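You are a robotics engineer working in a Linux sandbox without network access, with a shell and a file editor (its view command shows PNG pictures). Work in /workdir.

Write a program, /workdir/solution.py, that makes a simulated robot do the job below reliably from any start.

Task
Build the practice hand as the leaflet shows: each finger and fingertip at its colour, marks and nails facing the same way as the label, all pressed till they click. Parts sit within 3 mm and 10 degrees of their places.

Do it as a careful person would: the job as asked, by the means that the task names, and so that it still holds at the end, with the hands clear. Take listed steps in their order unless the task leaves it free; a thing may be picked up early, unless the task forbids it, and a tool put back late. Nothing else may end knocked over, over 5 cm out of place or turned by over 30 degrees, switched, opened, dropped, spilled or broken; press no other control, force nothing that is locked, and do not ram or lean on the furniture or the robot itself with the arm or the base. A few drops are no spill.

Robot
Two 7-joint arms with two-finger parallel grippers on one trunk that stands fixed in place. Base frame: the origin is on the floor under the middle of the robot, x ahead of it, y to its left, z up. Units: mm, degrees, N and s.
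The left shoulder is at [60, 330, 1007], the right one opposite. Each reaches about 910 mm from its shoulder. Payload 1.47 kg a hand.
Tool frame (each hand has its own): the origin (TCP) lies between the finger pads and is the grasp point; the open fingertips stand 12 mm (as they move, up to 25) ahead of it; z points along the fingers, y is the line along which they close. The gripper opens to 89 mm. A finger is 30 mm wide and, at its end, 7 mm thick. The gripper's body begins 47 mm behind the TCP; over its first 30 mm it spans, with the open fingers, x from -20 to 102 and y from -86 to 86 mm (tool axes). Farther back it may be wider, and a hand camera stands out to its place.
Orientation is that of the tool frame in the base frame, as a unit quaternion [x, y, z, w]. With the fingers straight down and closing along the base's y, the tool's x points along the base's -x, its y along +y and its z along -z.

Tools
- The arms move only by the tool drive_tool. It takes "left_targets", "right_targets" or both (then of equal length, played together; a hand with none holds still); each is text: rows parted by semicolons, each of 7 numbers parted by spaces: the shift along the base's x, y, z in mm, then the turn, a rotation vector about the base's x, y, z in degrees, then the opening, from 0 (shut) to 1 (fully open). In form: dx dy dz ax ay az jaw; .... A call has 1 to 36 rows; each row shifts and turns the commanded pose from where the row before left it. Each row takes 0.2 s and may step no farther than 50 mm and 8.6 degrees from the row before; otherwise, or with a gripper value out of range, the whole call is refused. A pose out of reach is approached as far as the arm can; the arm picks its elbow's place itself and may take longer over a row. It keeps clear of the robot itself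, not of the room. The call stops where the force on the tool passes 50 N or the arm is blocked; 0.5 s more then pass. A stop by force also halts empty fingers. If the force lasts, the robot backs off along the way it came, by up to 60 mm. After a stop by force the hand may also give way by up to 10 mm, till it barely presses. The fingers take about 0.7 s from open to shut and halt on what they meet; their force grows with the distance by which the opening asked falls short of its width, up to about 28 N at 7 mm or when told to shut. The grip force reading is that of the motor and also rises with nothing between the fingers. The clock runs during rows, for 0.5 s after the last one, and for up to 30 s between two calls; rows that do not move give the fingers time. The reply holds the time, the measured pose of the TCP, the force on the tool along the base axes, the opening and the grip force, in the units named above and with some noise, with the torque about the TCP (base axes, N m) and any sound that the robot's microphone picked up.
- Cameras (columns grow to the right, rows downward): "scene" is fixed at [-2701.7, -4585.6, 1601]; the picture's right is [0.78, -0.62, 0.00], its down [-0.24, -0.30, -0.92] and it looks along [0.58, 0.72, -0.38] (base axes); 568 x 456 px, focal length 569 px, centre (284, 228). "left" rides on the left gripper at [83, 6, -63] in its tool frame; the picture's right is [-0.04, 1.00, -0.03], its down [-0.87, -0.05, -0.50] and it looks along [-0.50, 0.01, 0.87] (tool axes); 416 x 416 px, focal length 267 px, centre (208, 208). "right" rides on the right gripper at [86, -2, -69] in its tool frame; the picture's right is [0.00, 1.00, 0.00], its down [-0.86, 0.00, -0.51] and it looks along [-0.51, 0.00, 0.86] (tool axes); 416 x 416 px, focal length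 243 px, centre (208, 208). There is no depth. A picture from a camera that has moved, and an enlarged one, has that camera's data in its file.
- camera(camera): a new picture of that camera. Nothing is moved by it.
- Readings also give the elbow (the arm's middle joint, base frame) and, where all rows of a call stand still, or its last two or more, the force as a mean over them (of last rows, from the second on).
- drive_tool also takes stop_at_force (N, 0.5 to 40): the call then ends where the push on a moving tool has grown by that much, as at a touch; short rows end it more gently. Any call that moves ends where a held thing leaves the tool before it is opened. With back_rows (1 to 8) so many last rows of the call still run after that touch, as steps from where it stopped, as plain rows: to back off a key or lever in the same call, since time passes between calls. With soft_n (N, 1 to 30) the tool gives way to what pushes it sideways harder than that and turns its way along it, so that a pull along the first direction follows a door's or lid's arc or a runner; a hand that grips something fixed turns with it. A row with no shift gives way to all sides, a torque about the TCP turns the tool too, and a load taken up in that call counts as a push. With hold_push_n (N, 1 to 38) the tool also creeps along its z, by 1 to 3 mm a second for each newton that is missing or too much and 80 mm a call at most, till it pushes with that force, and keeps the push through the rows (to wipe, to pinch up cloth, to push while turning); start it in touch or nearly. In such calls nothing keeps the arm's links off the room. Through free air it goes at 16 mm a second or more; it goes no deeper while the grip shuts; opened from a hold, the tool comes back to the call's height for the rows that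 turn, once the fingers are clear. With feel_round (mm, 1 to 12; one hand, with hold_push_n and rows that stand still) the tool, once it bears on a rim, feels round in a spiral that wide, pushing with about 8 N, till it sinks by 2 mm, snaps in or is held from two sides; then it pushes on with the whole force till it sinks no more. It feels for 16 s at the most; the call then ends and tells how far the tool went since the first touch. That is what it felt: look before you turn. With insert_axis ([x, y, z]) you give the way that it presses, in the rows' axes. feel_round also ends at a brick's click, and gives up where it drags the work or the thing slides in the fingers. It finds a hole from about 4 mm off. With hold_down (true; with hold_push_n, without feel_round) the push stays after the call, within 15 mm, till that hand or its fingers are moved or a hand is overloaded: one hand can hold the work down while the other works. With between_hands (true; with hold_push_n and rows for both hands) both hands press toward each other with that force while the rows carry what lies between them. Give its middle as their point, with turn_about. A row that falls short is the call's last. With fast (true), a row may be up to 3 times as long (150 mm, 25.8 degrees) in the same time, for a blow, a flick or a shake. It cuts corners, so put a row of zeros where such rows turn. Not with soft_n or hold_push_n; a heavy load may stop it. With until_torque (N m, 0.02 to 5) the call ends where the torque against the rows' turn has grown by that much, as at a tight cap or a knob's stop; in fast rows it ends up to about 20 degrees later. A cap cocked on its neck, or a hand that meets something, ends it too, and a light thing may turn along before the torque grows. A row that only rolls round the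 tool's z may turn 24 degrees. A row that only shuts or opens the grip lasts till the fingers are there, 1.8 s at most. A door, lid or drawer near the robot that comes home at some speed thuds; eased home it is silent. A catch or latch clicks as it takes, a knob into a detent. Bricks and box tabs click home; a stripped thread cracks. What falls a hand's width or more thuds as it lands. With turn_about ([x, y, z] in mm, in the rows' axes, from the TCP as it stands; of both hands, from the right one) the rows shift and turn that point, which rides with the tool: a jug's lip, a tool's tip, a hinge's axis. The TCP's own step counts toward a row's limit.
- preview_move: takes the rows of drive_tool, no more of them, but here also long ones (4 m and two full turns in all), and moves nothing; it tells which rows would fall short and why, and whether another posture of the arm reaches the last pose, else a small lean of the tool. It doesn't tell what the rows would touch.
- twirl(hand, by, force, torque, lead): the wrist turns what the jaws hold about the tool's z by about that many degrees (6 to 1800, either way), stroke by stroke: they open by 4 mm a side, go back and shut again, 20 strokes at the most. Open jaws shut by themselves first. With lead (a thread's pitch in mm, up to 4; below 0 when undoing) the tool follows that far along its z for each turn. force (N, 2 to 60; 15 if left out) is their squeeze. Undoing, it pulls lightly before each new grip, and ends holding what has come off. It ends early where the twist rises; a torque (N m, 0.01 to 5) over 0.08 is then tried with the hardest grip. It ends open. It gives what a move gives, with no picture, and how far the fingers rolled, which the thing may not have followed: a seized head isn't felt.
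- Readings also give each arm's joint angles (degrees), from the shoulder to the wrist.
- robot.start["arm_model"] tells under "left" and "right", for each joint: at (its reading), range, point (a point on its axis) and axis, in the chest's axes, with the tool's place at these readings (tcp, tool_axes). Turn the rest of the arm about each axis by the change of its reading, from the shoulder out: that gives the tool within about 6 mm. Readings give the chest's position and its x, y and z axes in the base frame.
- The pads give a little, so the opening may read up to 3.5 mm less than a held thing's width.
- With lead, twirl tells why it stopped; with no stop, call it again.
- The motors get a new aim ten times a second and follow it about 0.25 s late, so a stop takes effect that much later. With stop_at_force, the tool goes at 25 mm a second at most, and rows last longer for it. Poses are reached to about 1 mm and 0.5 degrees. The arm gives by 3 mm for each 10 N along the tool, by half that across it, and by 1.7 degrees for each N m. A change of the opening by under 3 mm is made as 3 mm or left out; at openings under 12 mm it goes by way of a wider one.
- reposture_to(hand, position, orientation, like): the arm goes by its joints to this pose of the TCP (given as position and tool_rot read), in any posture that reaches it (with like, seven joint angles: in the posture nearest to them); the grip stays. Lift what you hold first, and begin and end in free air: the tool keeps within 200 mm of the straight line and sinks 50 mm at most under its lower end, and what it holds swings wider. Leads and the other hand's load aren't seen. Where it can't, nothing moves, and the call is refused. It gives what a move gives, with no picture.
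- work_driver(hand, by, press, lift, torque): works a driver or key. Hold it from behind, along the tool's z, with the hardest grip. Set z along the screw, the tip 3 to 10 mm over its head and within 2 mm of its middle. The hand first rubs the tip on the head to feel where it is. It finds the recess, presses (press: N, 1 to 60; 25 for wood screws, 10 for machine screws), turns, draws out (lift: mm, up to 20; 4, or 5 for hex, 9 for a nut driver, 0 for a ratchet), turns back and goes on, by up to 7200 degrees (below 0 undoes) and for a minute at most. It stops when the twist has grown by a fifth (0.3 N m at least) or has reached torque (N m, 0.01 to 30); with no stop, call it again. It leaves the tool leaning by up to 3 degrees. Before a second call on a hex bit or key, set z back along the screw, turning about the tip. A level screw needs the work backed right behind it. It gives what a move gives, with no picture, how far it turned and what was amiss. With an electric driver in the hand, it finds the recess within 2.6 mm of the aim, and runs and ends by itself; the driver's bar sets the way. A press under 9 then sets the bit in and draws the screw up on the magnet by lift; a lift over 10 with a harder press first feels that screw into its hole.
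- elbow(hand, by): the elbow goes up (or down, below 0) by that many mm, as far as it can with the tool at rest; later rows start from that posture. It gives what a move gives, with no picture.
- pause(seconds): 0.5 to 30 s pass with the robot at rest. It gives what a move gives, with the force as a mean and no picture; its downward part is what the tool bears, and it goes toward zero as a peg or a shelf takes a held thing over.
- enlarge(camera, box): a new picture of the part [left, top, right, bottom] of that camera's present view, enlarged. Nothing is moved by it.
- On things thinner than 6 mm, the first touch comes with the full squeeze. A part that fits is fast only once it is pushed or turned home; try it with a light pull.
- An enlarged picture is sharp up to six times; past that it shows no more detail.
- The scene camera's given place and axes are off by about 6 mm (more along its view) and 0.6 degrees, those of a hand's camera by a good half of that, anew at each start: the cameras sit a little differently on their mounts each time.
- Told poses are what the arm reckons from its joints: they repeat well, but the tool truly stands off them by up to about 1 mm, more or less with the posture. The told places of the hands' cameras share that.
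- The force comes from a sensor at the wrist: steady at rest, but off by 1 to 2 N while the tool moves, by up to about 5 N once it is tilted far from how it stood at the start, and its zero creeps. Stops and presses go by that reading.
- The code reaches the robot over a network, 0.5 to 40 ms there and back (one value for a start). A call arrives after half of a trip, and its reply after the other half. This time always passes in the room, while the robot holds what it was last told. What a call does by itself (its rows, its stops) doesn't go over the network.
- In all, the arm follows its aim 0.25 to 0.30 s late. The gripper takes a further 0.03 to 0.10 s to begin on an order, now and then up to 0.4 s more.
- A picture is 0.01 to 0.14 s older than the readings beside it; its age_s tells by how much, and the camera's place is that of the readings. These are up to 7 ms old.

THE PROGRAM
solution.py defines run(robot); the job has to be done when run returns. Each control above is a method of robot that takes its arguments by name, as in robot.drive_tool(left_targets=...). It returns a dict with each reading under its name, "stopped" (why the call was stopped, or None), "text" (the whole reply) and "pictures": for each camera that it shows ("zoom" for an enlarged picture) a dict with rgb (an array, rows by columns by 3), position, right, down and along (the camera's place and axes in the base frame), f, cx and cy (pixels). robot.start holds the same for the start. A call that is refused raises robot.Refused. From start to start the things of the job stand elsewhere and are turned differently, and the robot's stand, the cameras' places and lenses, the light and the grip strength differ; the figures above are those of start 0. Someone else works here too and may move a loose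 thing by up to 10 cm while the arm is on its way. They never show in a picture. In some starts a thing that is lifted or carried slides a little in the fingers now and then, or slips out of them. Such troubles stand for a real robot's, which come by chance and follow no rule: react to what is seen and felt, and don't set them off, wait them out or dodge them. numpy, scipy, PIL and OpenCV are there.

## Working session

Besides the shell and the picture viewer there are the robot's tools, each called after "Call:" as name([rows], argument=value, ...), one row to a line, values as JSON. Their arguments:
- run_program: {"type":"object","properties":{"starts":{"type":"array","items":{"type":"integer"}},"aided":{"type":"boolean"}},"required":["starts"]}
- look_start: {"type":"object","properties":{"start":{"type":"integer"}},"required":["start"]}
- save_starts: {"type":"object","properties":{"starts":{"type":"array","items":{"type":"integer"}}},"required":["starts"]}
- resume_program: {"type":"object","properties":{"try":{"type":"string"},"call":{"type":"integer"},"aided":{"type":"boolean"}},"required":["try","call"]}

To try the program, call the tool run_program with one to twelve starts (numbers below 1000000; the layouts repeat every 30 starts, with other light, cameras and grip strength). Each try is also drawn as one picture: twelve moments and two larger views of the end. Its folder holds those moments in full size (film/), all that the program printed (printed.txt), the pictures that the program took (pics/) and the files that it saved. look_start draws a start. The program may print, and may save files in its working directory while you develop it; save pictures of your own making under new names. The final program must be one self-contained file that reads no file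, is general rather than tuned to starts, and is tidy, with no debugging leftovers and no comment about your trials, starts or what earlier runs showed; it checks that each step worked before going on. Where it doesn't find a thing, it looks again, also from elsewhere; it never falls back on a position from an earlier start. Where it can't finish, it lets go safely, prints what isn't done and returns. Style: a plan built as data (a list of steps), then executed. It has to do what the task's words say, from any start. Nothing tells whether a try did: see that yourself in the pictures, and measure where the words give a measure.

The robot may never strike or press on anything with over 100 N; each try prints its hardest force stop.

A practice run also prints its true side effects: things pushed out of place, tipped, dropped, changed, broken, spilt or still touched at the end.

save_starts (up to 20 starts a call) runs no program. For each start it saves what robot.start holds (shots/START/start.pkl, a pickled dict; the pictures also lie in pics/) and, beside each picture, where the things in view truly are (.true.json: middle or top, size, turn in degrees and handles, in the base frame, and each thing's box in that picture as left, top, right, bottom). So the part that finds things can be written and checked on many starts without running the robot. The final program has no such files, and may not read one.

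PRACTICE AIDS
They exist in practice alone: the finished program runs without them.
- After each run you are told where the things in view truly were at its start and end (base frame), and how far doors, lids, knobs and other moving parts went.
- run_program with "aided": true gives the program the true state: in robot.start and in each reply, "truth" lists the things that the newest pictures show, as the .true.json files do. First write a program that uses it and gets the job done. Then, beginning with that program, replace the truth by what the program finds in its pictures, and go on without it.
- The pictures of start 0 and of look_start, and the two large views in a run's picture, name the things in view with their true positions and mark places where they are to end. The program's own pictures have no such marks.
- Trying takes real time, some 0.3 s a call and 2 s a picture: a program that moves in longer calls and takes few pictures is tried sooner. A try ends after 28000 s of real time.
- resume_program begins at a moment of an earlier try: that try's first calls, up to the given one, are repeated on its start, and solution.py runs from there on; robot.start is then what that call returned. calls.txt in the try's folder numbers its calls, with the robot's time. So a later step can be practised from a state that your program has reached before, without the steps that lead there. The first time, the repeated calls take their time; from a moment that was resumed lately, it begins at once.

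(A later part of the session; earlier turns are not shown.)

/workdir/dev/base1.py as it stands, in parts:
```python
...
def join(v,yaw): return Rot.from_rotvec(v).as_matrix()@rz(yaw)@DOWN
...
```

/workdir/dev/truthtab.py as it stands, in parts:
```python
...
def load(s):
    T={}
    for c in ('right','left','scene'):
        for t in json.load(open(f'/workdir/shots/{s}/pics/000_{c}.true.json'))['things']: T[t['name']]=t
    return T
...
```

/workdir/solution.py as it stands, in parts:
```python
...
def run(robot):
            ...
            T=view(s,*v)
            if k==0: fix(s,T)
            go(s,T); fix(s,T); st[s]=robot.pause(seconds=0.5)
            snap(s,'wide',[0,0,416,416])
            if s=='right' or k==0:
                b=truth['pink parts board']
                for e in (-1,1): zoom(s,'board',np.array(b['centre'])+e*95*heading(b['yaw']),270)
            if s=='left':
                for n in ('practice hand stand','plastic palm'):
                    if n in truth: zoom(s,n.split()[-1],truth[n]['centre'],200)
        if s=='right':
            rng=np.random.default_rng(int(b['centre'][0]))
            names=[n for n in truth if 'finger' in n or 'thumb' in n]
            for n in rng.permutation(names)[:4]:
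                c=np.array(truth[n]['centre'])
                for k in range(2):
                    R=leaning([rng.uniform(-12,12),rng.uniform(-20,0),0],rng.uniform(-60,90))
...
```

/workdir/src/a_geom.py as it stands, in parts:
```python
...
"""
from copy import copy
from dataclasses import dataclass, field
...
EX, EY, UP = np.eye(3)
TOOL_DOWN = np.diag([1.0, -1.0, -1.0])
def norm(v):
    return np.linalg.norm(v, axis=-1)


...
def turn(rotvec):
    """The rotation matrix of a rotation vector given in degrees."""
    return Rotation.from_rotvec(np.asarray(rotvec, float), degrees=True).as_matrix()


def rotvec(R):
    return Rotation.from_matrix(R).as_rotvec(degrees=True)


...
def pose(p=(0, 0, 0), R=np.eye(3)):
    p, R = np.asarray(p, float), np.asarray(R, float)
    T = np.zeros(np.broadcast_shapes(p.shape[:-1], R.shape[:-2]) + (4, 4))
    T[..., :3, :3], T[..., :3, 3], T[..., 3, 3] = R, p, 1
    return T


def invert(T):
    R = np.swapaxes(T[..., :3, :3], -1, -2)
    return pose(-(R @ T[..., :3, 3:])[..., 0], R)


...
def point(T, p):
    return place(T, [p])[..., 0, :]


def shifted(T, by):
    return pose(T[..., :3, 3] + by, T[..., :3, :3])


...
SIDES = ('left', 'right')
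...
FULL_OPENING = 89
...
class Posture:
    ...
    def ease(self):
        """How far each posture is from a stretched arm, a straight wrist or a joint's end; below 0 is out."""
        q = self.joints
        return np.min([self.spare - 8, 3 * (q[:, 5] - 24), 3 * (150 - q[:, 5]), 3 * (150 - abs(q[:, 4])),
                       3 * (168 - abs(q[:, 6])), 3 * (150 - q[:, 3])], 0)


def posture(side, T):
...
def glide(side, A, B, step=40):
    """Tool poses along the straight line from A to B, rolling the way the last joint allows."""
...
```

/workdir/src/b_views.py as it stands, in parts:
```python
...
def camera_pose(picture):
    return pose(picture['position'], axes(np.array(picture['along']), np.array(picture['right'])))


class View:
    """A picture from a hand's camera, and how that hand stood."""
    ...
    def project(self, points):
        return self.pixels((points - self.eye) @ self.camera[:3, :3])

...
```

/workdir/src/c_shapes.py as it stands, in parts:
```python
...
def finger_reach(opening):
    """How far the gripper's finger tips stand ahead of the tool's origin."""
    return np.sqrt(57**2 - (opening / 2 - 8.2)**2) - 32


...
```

View /workdir/pics/m.png

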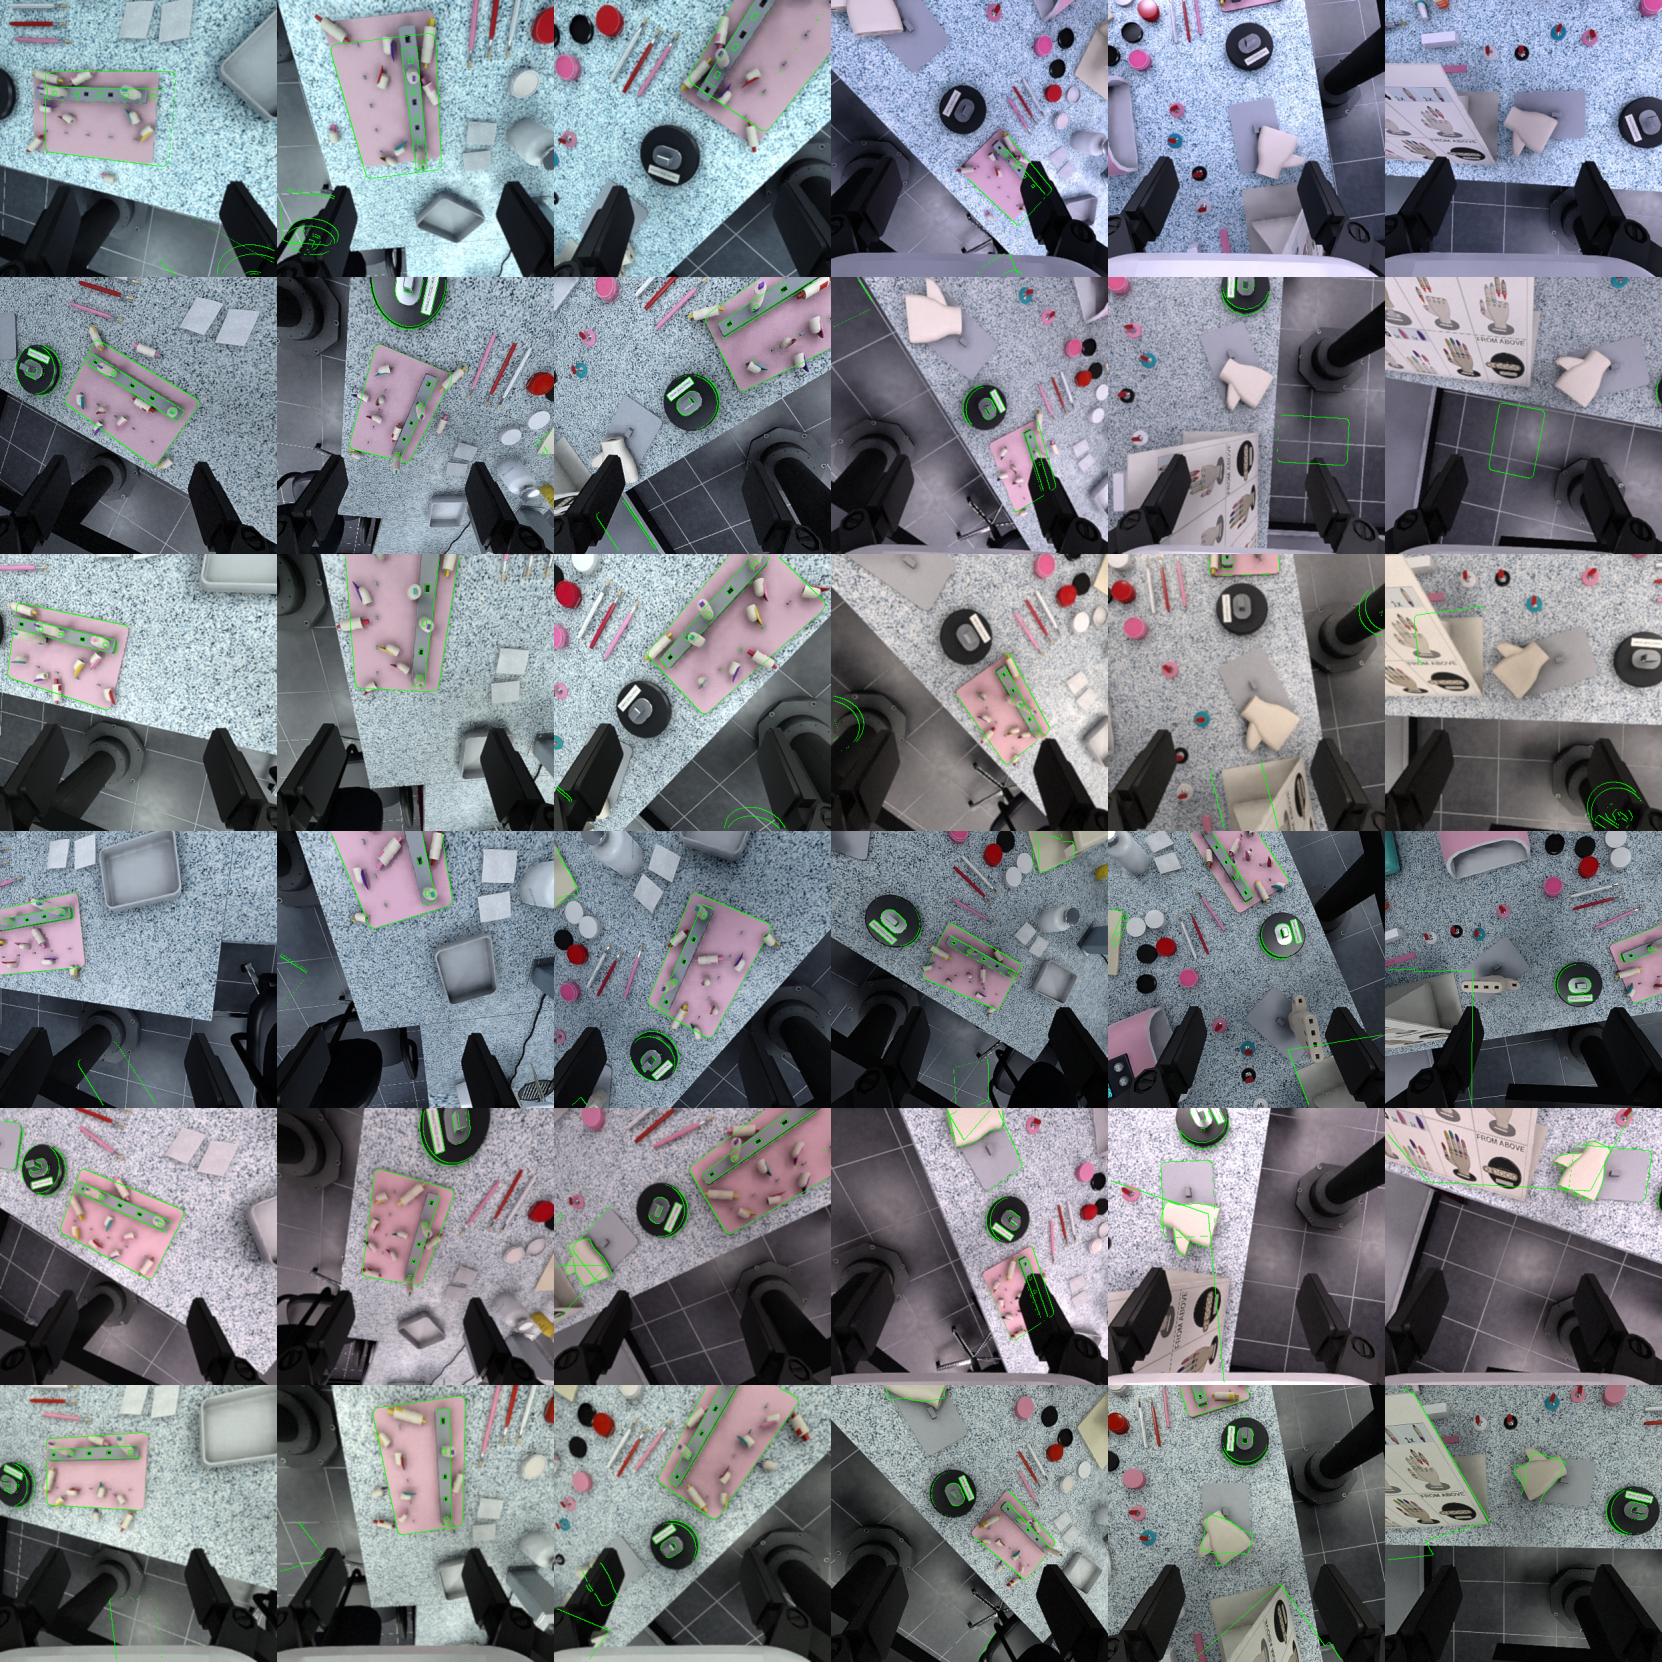

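```bash
cd /workdir && cat > src/k_arms.py <<'E'


# ---------------------------------------------------------------- driving the arms

class Setback(Exception):
    """Something went otherwise than planned; a new look and a new try may mend it."""


class Arms:
    """The robot's controls, in terms of poses."""

    def __init__(self, robot):
        self.robot, self.reading = robot, robot.start
        self.jaw = {side: self.opening(side) for side in SIDES}
        self.lens = {side: View(robot.start['pictures'][side]) for side in SIDES}
        self.mount = {side: invert(self.tool(side)) @ self.lens[side].told for side in SIDES}
        self.correction = dict.fromkeys(SIDES, np.eye(4))

    def tool(self, side):
        return pose(self.reading[f'{side}_position'], Rotation.from_quat(self.reading[f'{side}_tool_rot']).as_matrix())

    def opening(self, side):
        return self.reading[f'{side}_opening']

    def force(self, side):
        return np.array(self.reading[f'{side}_wrist_force'])

    def heard(self, sound):
        return any(sound in line for line in self.reading['text'].splitlines() if 'heard' in line)

    def drive(self, side, poses=(), still=2, **options):
        """Runs through the poses, a row each, and then stands still for some rows. Tells why it stopped, if it did."""
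        poses = list(poses)
        poses += [poses[-1] if poses else self.tool(side)] * still
        while poses:
            track = np.array([self.tool(side)] + poses[:34])
            turns = rotvec(track[1:, :3, :3] @ track[:-1, :3, :3].swapaxes(1, 2))
            rows = np.column_stack([np.diff(track[:, :3, 3], axis=0), turns])
            parts = int(max(norm(rows[0, :3]) / 49, norm(turns[0]) / 8.5)) + 1
            if parts > 3:
                return 'off its way'
            rows = [rows[0] / parts] * parts + list(rows[1:])
            text = ';'.join(' '.join(f'{value:.3f}' for value in (*row, self.jaw[side] / FULL_OPENING)) for row in rows)
            self.reading = self.robot.drive_tool(**{f'{side}_targets': text}, **options)
            if self.reading['stopped']:
                return self.reading['stopped']
            del poses[:34]

    def slide(self, side, goal, step, **options):
        return self.drive(side, glide(side, self.tool(side), goal, step), **options)

    def shift(self, side, by, step, **options):
        return self.slide(side, shifted(self.tool(side), by), step, **options)

    def set_jaw(self, side, opening):
        self.jaw[side] = min(opening, FULL_OPENING)
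        self.drive(side, still=3)
        return self.opening(side)

    def unwind(self, side, T=None):
        """Brings the arm into its usual elbow-up posture, at that pose or where it is."""
        T = self.tool(side) if T is None else T
        joints = posture(side, T).joints[0]
        if abs(joints - self.reading[f'{side}_joint angles']).max() > 40:
            with suppress(self.robot.Refused):
                self.reading = self.robot.reposture_to(hand=side, position=T[:3, 3].tolist(), like=joints.tolist(),
                                                       orientation=Rotation.from_matrix(T[:3, :3]).as_quat().tolist())

    def picture(self, side, points=None):
        """A view from that hand's camera, enlarged to these points if any are given."""
        lens = self.lens[side]
        lens.camera = self.tool(side) @ self.mount[side] @ self.correction[side]
        at = np.array([(0, 0), lens.size]) if points is None else np.clip(lens.project(points), 0, lens.size)
        half = int(np.clip(np.ptp(at, axis=0).max(), lens.size[0] / 6, lens.size[0]) / 2)
        middle = np.clip((at.min(0) + at.max(0)) / 2, half, lens.size - half).astype(int)
        reply = self.robot.enlarge(camera=side, box=np.append(middle - half, middle + half).tolist())
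        picture = reply['pictures']['zoom']
        return View(picture, side, camera_pose(picture) @ invert(self.mount[side]), self.opening(side), self.correction[side])
E
sed -i 's/^from copy import copy/from contextlib import suppress\nfrom copy import copy/' src/a_geom.py
python3 - <<'E'
import pickle
for s in (0,42,48): print(s,pickle.load(open(f'/workdir/dev/inst_{s}.pkl','rb'))['plastic palm'].round(2))
E
cat > /tmp/x.py <<'E'

import pickle
def run(robot):
    A=Arms(robot); s='left'; log=[]
    P=min((np.array(T) for T in PALMS), key=lambda T:norm(point(T,(-16.6,0,56))-[t for t in robot.start['truth'] if t['name']=='plastic palm'][0]['centre']))
    A.shift(s,(1120-A.tool(s)[2,3])*UP,40); A.unwind(s,pose((400,330,1120),TOOL_DOWN))
    A.unwind('right',pose((330,-420,1100),TOOL_DOWN))
    best=None
    for th,phi in product((90,270),(45,-55,55)):
        R=turn(th*UP)@turn(phi*EY)@TOOL_DOWN; sg=np.sign(phi); d=5
        h=29.5-(8+d)/np.tan(np.radians(abs(phi)))
        G=pose(turn(th*UP)@[-sg*d,0,h]-R@[-15*sg,0,finger_reach(56)],R); T=P@G
        e=posture(s,T).ease()[0]
        if T[2,2]<-.3: print(th,phi,e)
        if T[2,2]<-.3 and (best is None or e>best[0]+40 ): best=(e,G,phi)
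    G=best[1]; T=P@G; print('phi',best[2])
    def rep(n): print(n,A.reading['stopped'],A.tool(s)[:3,3],A.opening(s),A.force(s),A.reading[s+'_torque'],A.heard(''))
    A.slide(s,shifted(T,140*UP),35); rep('above'); A.set_jaw(s,64); log.append(A.picture(s).rgb)
    A.slide(s,shifted(T,40*UP),30); A.slide(s,T,4,stop_at_force=5); rep('down'); print(T[:3,3]); A.set_jaw(s,0); rep('shut'); log.append(A.picture(s).rgb)
    A.shift(s,100*UP,15); A.drive(s,still=4); rep('up'); log.append(A.picture(s).rgb)
    z=P[2,3]-19
    C=pose((P[0,3]-20,P[1,3]-10,z),turn(np.arange(0,360,10)[:,None]*UP))@G
    C=C[np.argmax(posture(s,C).ease().clip(-99,70)+40*C[:,1,2])]
    A.slide(s,shifted(C,110*UP),25); rep('turned'); log.append(A.picture(s).rgb)
    A.drive(s,still=25); log.append(A.picture(s).rgb)
    cv2.imwrite('m.png',np.hstack(log)[...,::-1])
E
(cat src/*.py; python3 -c "
import pickle
print('PALMS=',[pickle.load(open(f'/workdir/dev/inst_{s}.pkl','rb'))['plastic palm'].round(4).tolist() for s in (0,1,3,5,8,42,48)])"; cat /tmp/x.py) > solution.py
```

```text
0 [[ 8.7000e-01 -3.0000e-02 -4.9000e-01  7.2862e+02]
 [-4.9000e-01 -6.0000e-02 -8.7000e-01  4.7115e+02]
 [-1.0000e-02  1.0000e+00 -7.0000e-02  7.8349e+02]
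 [ 0.0000e+00  0.0000e+00  0.0000e+00  1.0000e+00]]
42 [[-2.0000e-02 -7.0000e-02 -1.0000e+00  5.9935e+02]
 [-1.0000e+00 -0.0000e+00  2.0000e-02  4.1268e+02]
 [-0.0000e+00  1.0000e+00 -7.0000e-02  7.7877e+02]
 [ 0.0000e+00  0.0000e+00  0.0000e+00  1.0000e+00]]
48 [[-1.9000e-01  7.0000e-02  9.8000e-01  5.7181e+02]
 [ 9.8000e-01  2.0000e-02  1.9000e-01  3.4969e+02]
 [-1.0000e-02  1.0000e+00 -7.0000e-02  7.9434e+02]
 [ 0.0000e+00  0.0000e+00  0.0000e+00  1.0000e+00]]
```

Call:
run_program(starts=[1,3,42], aided=true)

```text
start 1: the program ran to its end; ended at 34 s after 17 calls; force stops 0; side effects: ph palm is still touched; picture: runs/018_start1/film.png
truly, at the start (base frame, mm): practice hand stand middle [607.0, 75.0, 785.0], turned -157.0 degrees; plastic palm middle [572.0, 364.0, 784.0], turned -26.0 degrees; plastic thumb middle [515.0, -56.0, 776.0], turned 49.0 degrees; plastic index finger middle [657.0, -77.0, 776.0], turned -9.0 degrees; plastic long finger middle [643.0, -268.0, 809.0], turned -85.0 degrees; plastic ring finger middle [630.0, -119.0, 806.0], turned -92.0 degrees; plastic little finger middle [664.0, -154.0, 776.0], turned -151.0 degrees; red fingertip middle [583.0, -125.0, 776.0], turned 158.0 degrees; yellow fingertip middle [577.0, -291.0, 776.0], turned -130.0 degrees; teal fingertip middle [608.0, -264.0, 776.0], turned 124.0 degrees; purple fingertip middle [594.0, -85.0, 776.0], turned -1.0 degrees; pink fingertip middle [475.0, -227.0, 770.0], turned -177.0 degrees; grey parts board middle [619.0, 306.0, 771.0], turned -87.0 degrees; pink parts board middle [594.0, -172.0, 771.0], turned -85.0 degrees; gel brush middle [731.0, -47.0, 766.0], turned -89.0 degrees
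truly, at the end (base frame, mm): practice hand stand middle [607.0, 75.0, 785.0], turned -157.0 degrees; plastic palm middle [608.0, 398.0, 939.0], turned -180.0 degrees; plastic thumb middle [515.0, -56.0, 776.0], turned 49.0 degrees; plastic index finger middle [657.0, -77.0, 776.0], turned -9.0 degrees; plastic ring finger middle [630.0, -119.0, 806.0], turned -92.0 degrees; plastic little finger middle [664.0, -154.0, 776.0], turned -151.0 degrees; red fingertip middle [583.0, -125.0, 776.0], turned 158.0 degrees; purple fingertip middle [594.0, -85.0, 776.0], turned -1.0 degrees; pink fingertip middle [475.0, -227.0, 770.0], turned -177.0 degrees; grey parts board middle [619.0, 306.0, 771.0], turned -87.0 degrees; practice nail middle [778.0, 468.0, 773.0], turned -86.0 degrees; practice hand leaflet middle [590.0, 648.0, 894.0], turned -87.0 degrees; practice nail middle [831.0, 292.0, 773.0], turned -114.0 degrees; practice nail middle [816.0, 214.0, 773.0], turned -66.0 degrees; nail file middle [733.0, 618.0, 764.0], turned -87.0 degrees; buffer block middle [808.0, 598.0, 774.0], turned -85.0 degrees
90 45 70.83300953240723
90 55 47.667196806989786
270 -55 47.667196806989786
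phi 45
above None [601.9 387.3 947.7] 88.7 [-1.2  0.1  0.4] [-0.02, -0.09, -0.11] False
down None [600.7 388.2 808.3] 63.9 [-1.1 -0.4  0.2] [0.04, -0.11, -0.08] False
[601.52292798 387.66617376 807.97979955]
shut None [601.  388.1 808.8] 55.9 [-2.2  0.2  2.9] [0.06, -0.08, -0.13] False
up None [601.1 388.3 908.2] 55.9 [-1.  -0.3 -1.4] [0.1, -0.13, -0.08] False
turned None [592.4 376.5 901.3] 55.9 [-0.9 -0.3 -1.7] [0.02, -0.09, -0.12] False

start 3: the program ran to its end; ended at 32 s after 17 calls; force stops 0; side effects: none; picture: runs/018_start3/film.png
truly, at the start (base frame, mm): practice hand stand middle [614.0, -6.0, 786.0], turned 80.0 degrees; plastic palm middle [656.0, 244.0, 786.0], turned -128.0 degrees; plastic thumb middle [596.0, -294.0, 778.0], turned -15.0 degrees; plastic index finger middle [713.0, -154.0, 777.0], turned 83.0 degrees; plastic long finger middle [600.0, -356.0, 810.0], turned 80.0 degrees; plastic ring finger middle [647.0, -214.0, 808.0], turned -114.0 degrees; plastic little finger middle [708.0, -271.0, 772.0], turned -101.0 degrees; red fingertip middle [562.0, -207.0, 787.0], turned -78.0 degrees; yellow fingertip middle [484.0, -369.0, 771.0], turned -122.0 degrees; teal fingertip middle [565.0, -145.0, 777.0], turned -75.0 degrees; purple fingertip middle [518.0, -200.0, 777.0], turned -117.0 degrees; pink fingertip middle [544.0, -253.0, 777.0], turned -120.0 degrees; pink parts board middle [593.0, -249.0, 773.0], turned -108.0 degrees; grey parts board middle [669.0, 173.0, 772.0], turned -78.0 degrees
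truly, at the end (base frame, mm): practice hand stand middle [614.0, -6.0, 786.0], turned 80.0 degrees; plastic palm middle [663.0, 233.0, 786.0], turned -128.0 degrees; plastic thumb middle [596.0, -294.0, 778.0], turned -15.0 degrees; plastic ring finger middle [647.0, -214.0, 808.0], turned -114.0 degrees; plastic little finger middle [708.0, -271.0, 772.0], turned -101.0 degrees; red fingertip middle [562.0, -207.0, 787.0], turned -78.0 degrees; yellow fingertip middle [484.0, -369.0, 771.0], turned -122.0 degrees; teal fingertip middle [565.0, -145.0, 777.0], turned -75.0 degrees; purple fingertip middle [518.0, -200.0, 777.0], turned -117.0 degrees; pink fingertip middle [544.0, -253.0, 777.0], turned -120.0 degrees; grey parts board middle [670.0, 172.0, 772.0], turned -78.0 degrees; practice nail middle [883.0, 146.0, 774.0], turned -119.0 degrees; practice nail middle [911.0, 65.0, 774.0], turned -90.0 degrees; practice nail middle [948.0, 228.0, 774.0], turned -78.0 degrees; gel brush middle [771.0, -135.0, 768.0], turned -99.0 degrees; practice nail middle [928.0, 340.0, 774.0], turned -97.0 degrees
90 45 -1.8909109448772128
90 55 -20.317957319459147
270 -55 -20.317957319459147
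phi 45
above None [672.2 210.1 949.3] 88.8 [ 0.2 -0.2 -0.1] [0.01, 0.0, 0.01] False
down None [671.7 210.7 810.3] 64.0 [ 1.7 -0.6  1.4] [0.04, 0.01, -0.07] False
[672.1591068  211.01942167 809.09898095]
shut None [672.  212.  810.8] 56.1 [2.1 1.2 2.2] [-0.01, -0.19, 0.03] False
up None [671.8 211.  889.3] 0.0 [0. 0. 0.] [0.0, -0.01, 0.0] False
turned None [662.  167.4 902.8] 0.0 [-0.2 -0.2  0.3] [-0.01, -0.02, -0.01] False

start 42: the program ran to its end; ended at 37 s after 18 calls; force stops 0; side effects: ph palm is still touched; picture: runs/018_start42/film.png
truly, at the start (base frame, mm): practice hand stand middle [640.0, 282.0, 777.0], turned -67.0 degrees; plastic palm middle [544.0, 430.0, 776.0], turned -91.0 degrees; plastic thumb middle [664.0, -82.0, 768.0], turned -93.0 degrees; plastic index finger middle [648.0, 138.0, 769.0], turned -169.0 degrees; plastic long finger middle [689.0, 89.0, 801.0], turned 87.0 degrees; plastic ring finger middle [704.0, -60.0, 798.0], turned 98.0 degrees; plastic little finger middle [658.0, 31.0, 768.0], turned -31.0 degrees; red fingertip middle [590.0, 92.0, 768.0], turned -135.0 degrees; yellow fingertip middle [555.0, -89.0, 762.0], turned -174.0 degrees; teal fingertip middle [552.0, 157.0, 762.0], turned -31.0 degrees; purple fingertip middle [586.0, -38.0, 768.0], turned -84.0 degrees; pink fingertip middle [571.0, 34.0, 768.0], turned -150.0 degrees; pink parts board middle [654.0, 35.0, 763.0], turned -84.0 degrees; cotton pad middle [844.0, -26.0, 757.0], its own corners [[811.0, 0.0, 757.0], [816.0, -50.0, 757.0], [876.0, -52.0, 757.0], [871.0, -2.0, 757.0]], 100% lying open; gel brush middle [765.0, 173.0, 758.0], turned -79.0 degrees; cotton pad middle [849.0, -95.0, 757.0], its own corners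 [[812.0, -75.0, 757.0], [826.0, -124.0, 757.0], [886.0, -115.0, 757.0], [872.0, -67.0, 757.0]], 100% lying open
truly, at the end (base frame, mm): practice hand stand middle [640.0, 282.0, 777.0], turned -67.0 degrees; plastic palm middle [594.0, 403.0, 927.0], turned -179.0 degrees; grey parts board middle [587.0, 471.0, 763.0], turned -110.0 degrees; practice nail middle [769.0, 535.0, 765.0], turned -102.0 degrees; gel brush middle [765.0, 173.0, 758.0], turned -79.0 degrees; gel brush middle [818.0, 186.0, 758.0], turned -85.0 degrees; practice nail middle [788.0, 619.0, 765.0], turned -95.0 degrees; gel brush middle [852.0, 188.0, 758.0], turned -86.0 degrees; pink parts board middle [654.0, 35.0, 763.0], turned -84.0 degrees; practice nail middle [800.0, 686.0, 765.0], turned -82.0 degrees; red polish pot middle [914.0, 202.0, 763.0], turned -86.0 degrees
90 45 -17.593169929870243
90 55 -51.128243682532684
270 -55 -51.128243682532684
phi 45
above None [577.3 413.5 938.4] 88.8 [-0.1 -0.1  0. ] [0.02, -0.02, 0.03] False
down None [577.9 414.4 799.5] 64.3 [0.1 0.9 2.7] [0.1, -0.03, -0.01] False
[576.81242863 413.02400778 797.93241361]
shut None [577.9 414.5 799.9] 56.0 [-0.4  2.1  4.6] [0.11, -0.1, 0.04] False
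up None [577.1 412.9 898. ] 56.0 [-0.2 -0.1 -1.9] [0.01, -0.13, 0.02] False
turned None [579.6 382.  890.1] 56.0 [ 0.1 -0.1 -1.7] [-0.01, 0.04, 0.03] False
```

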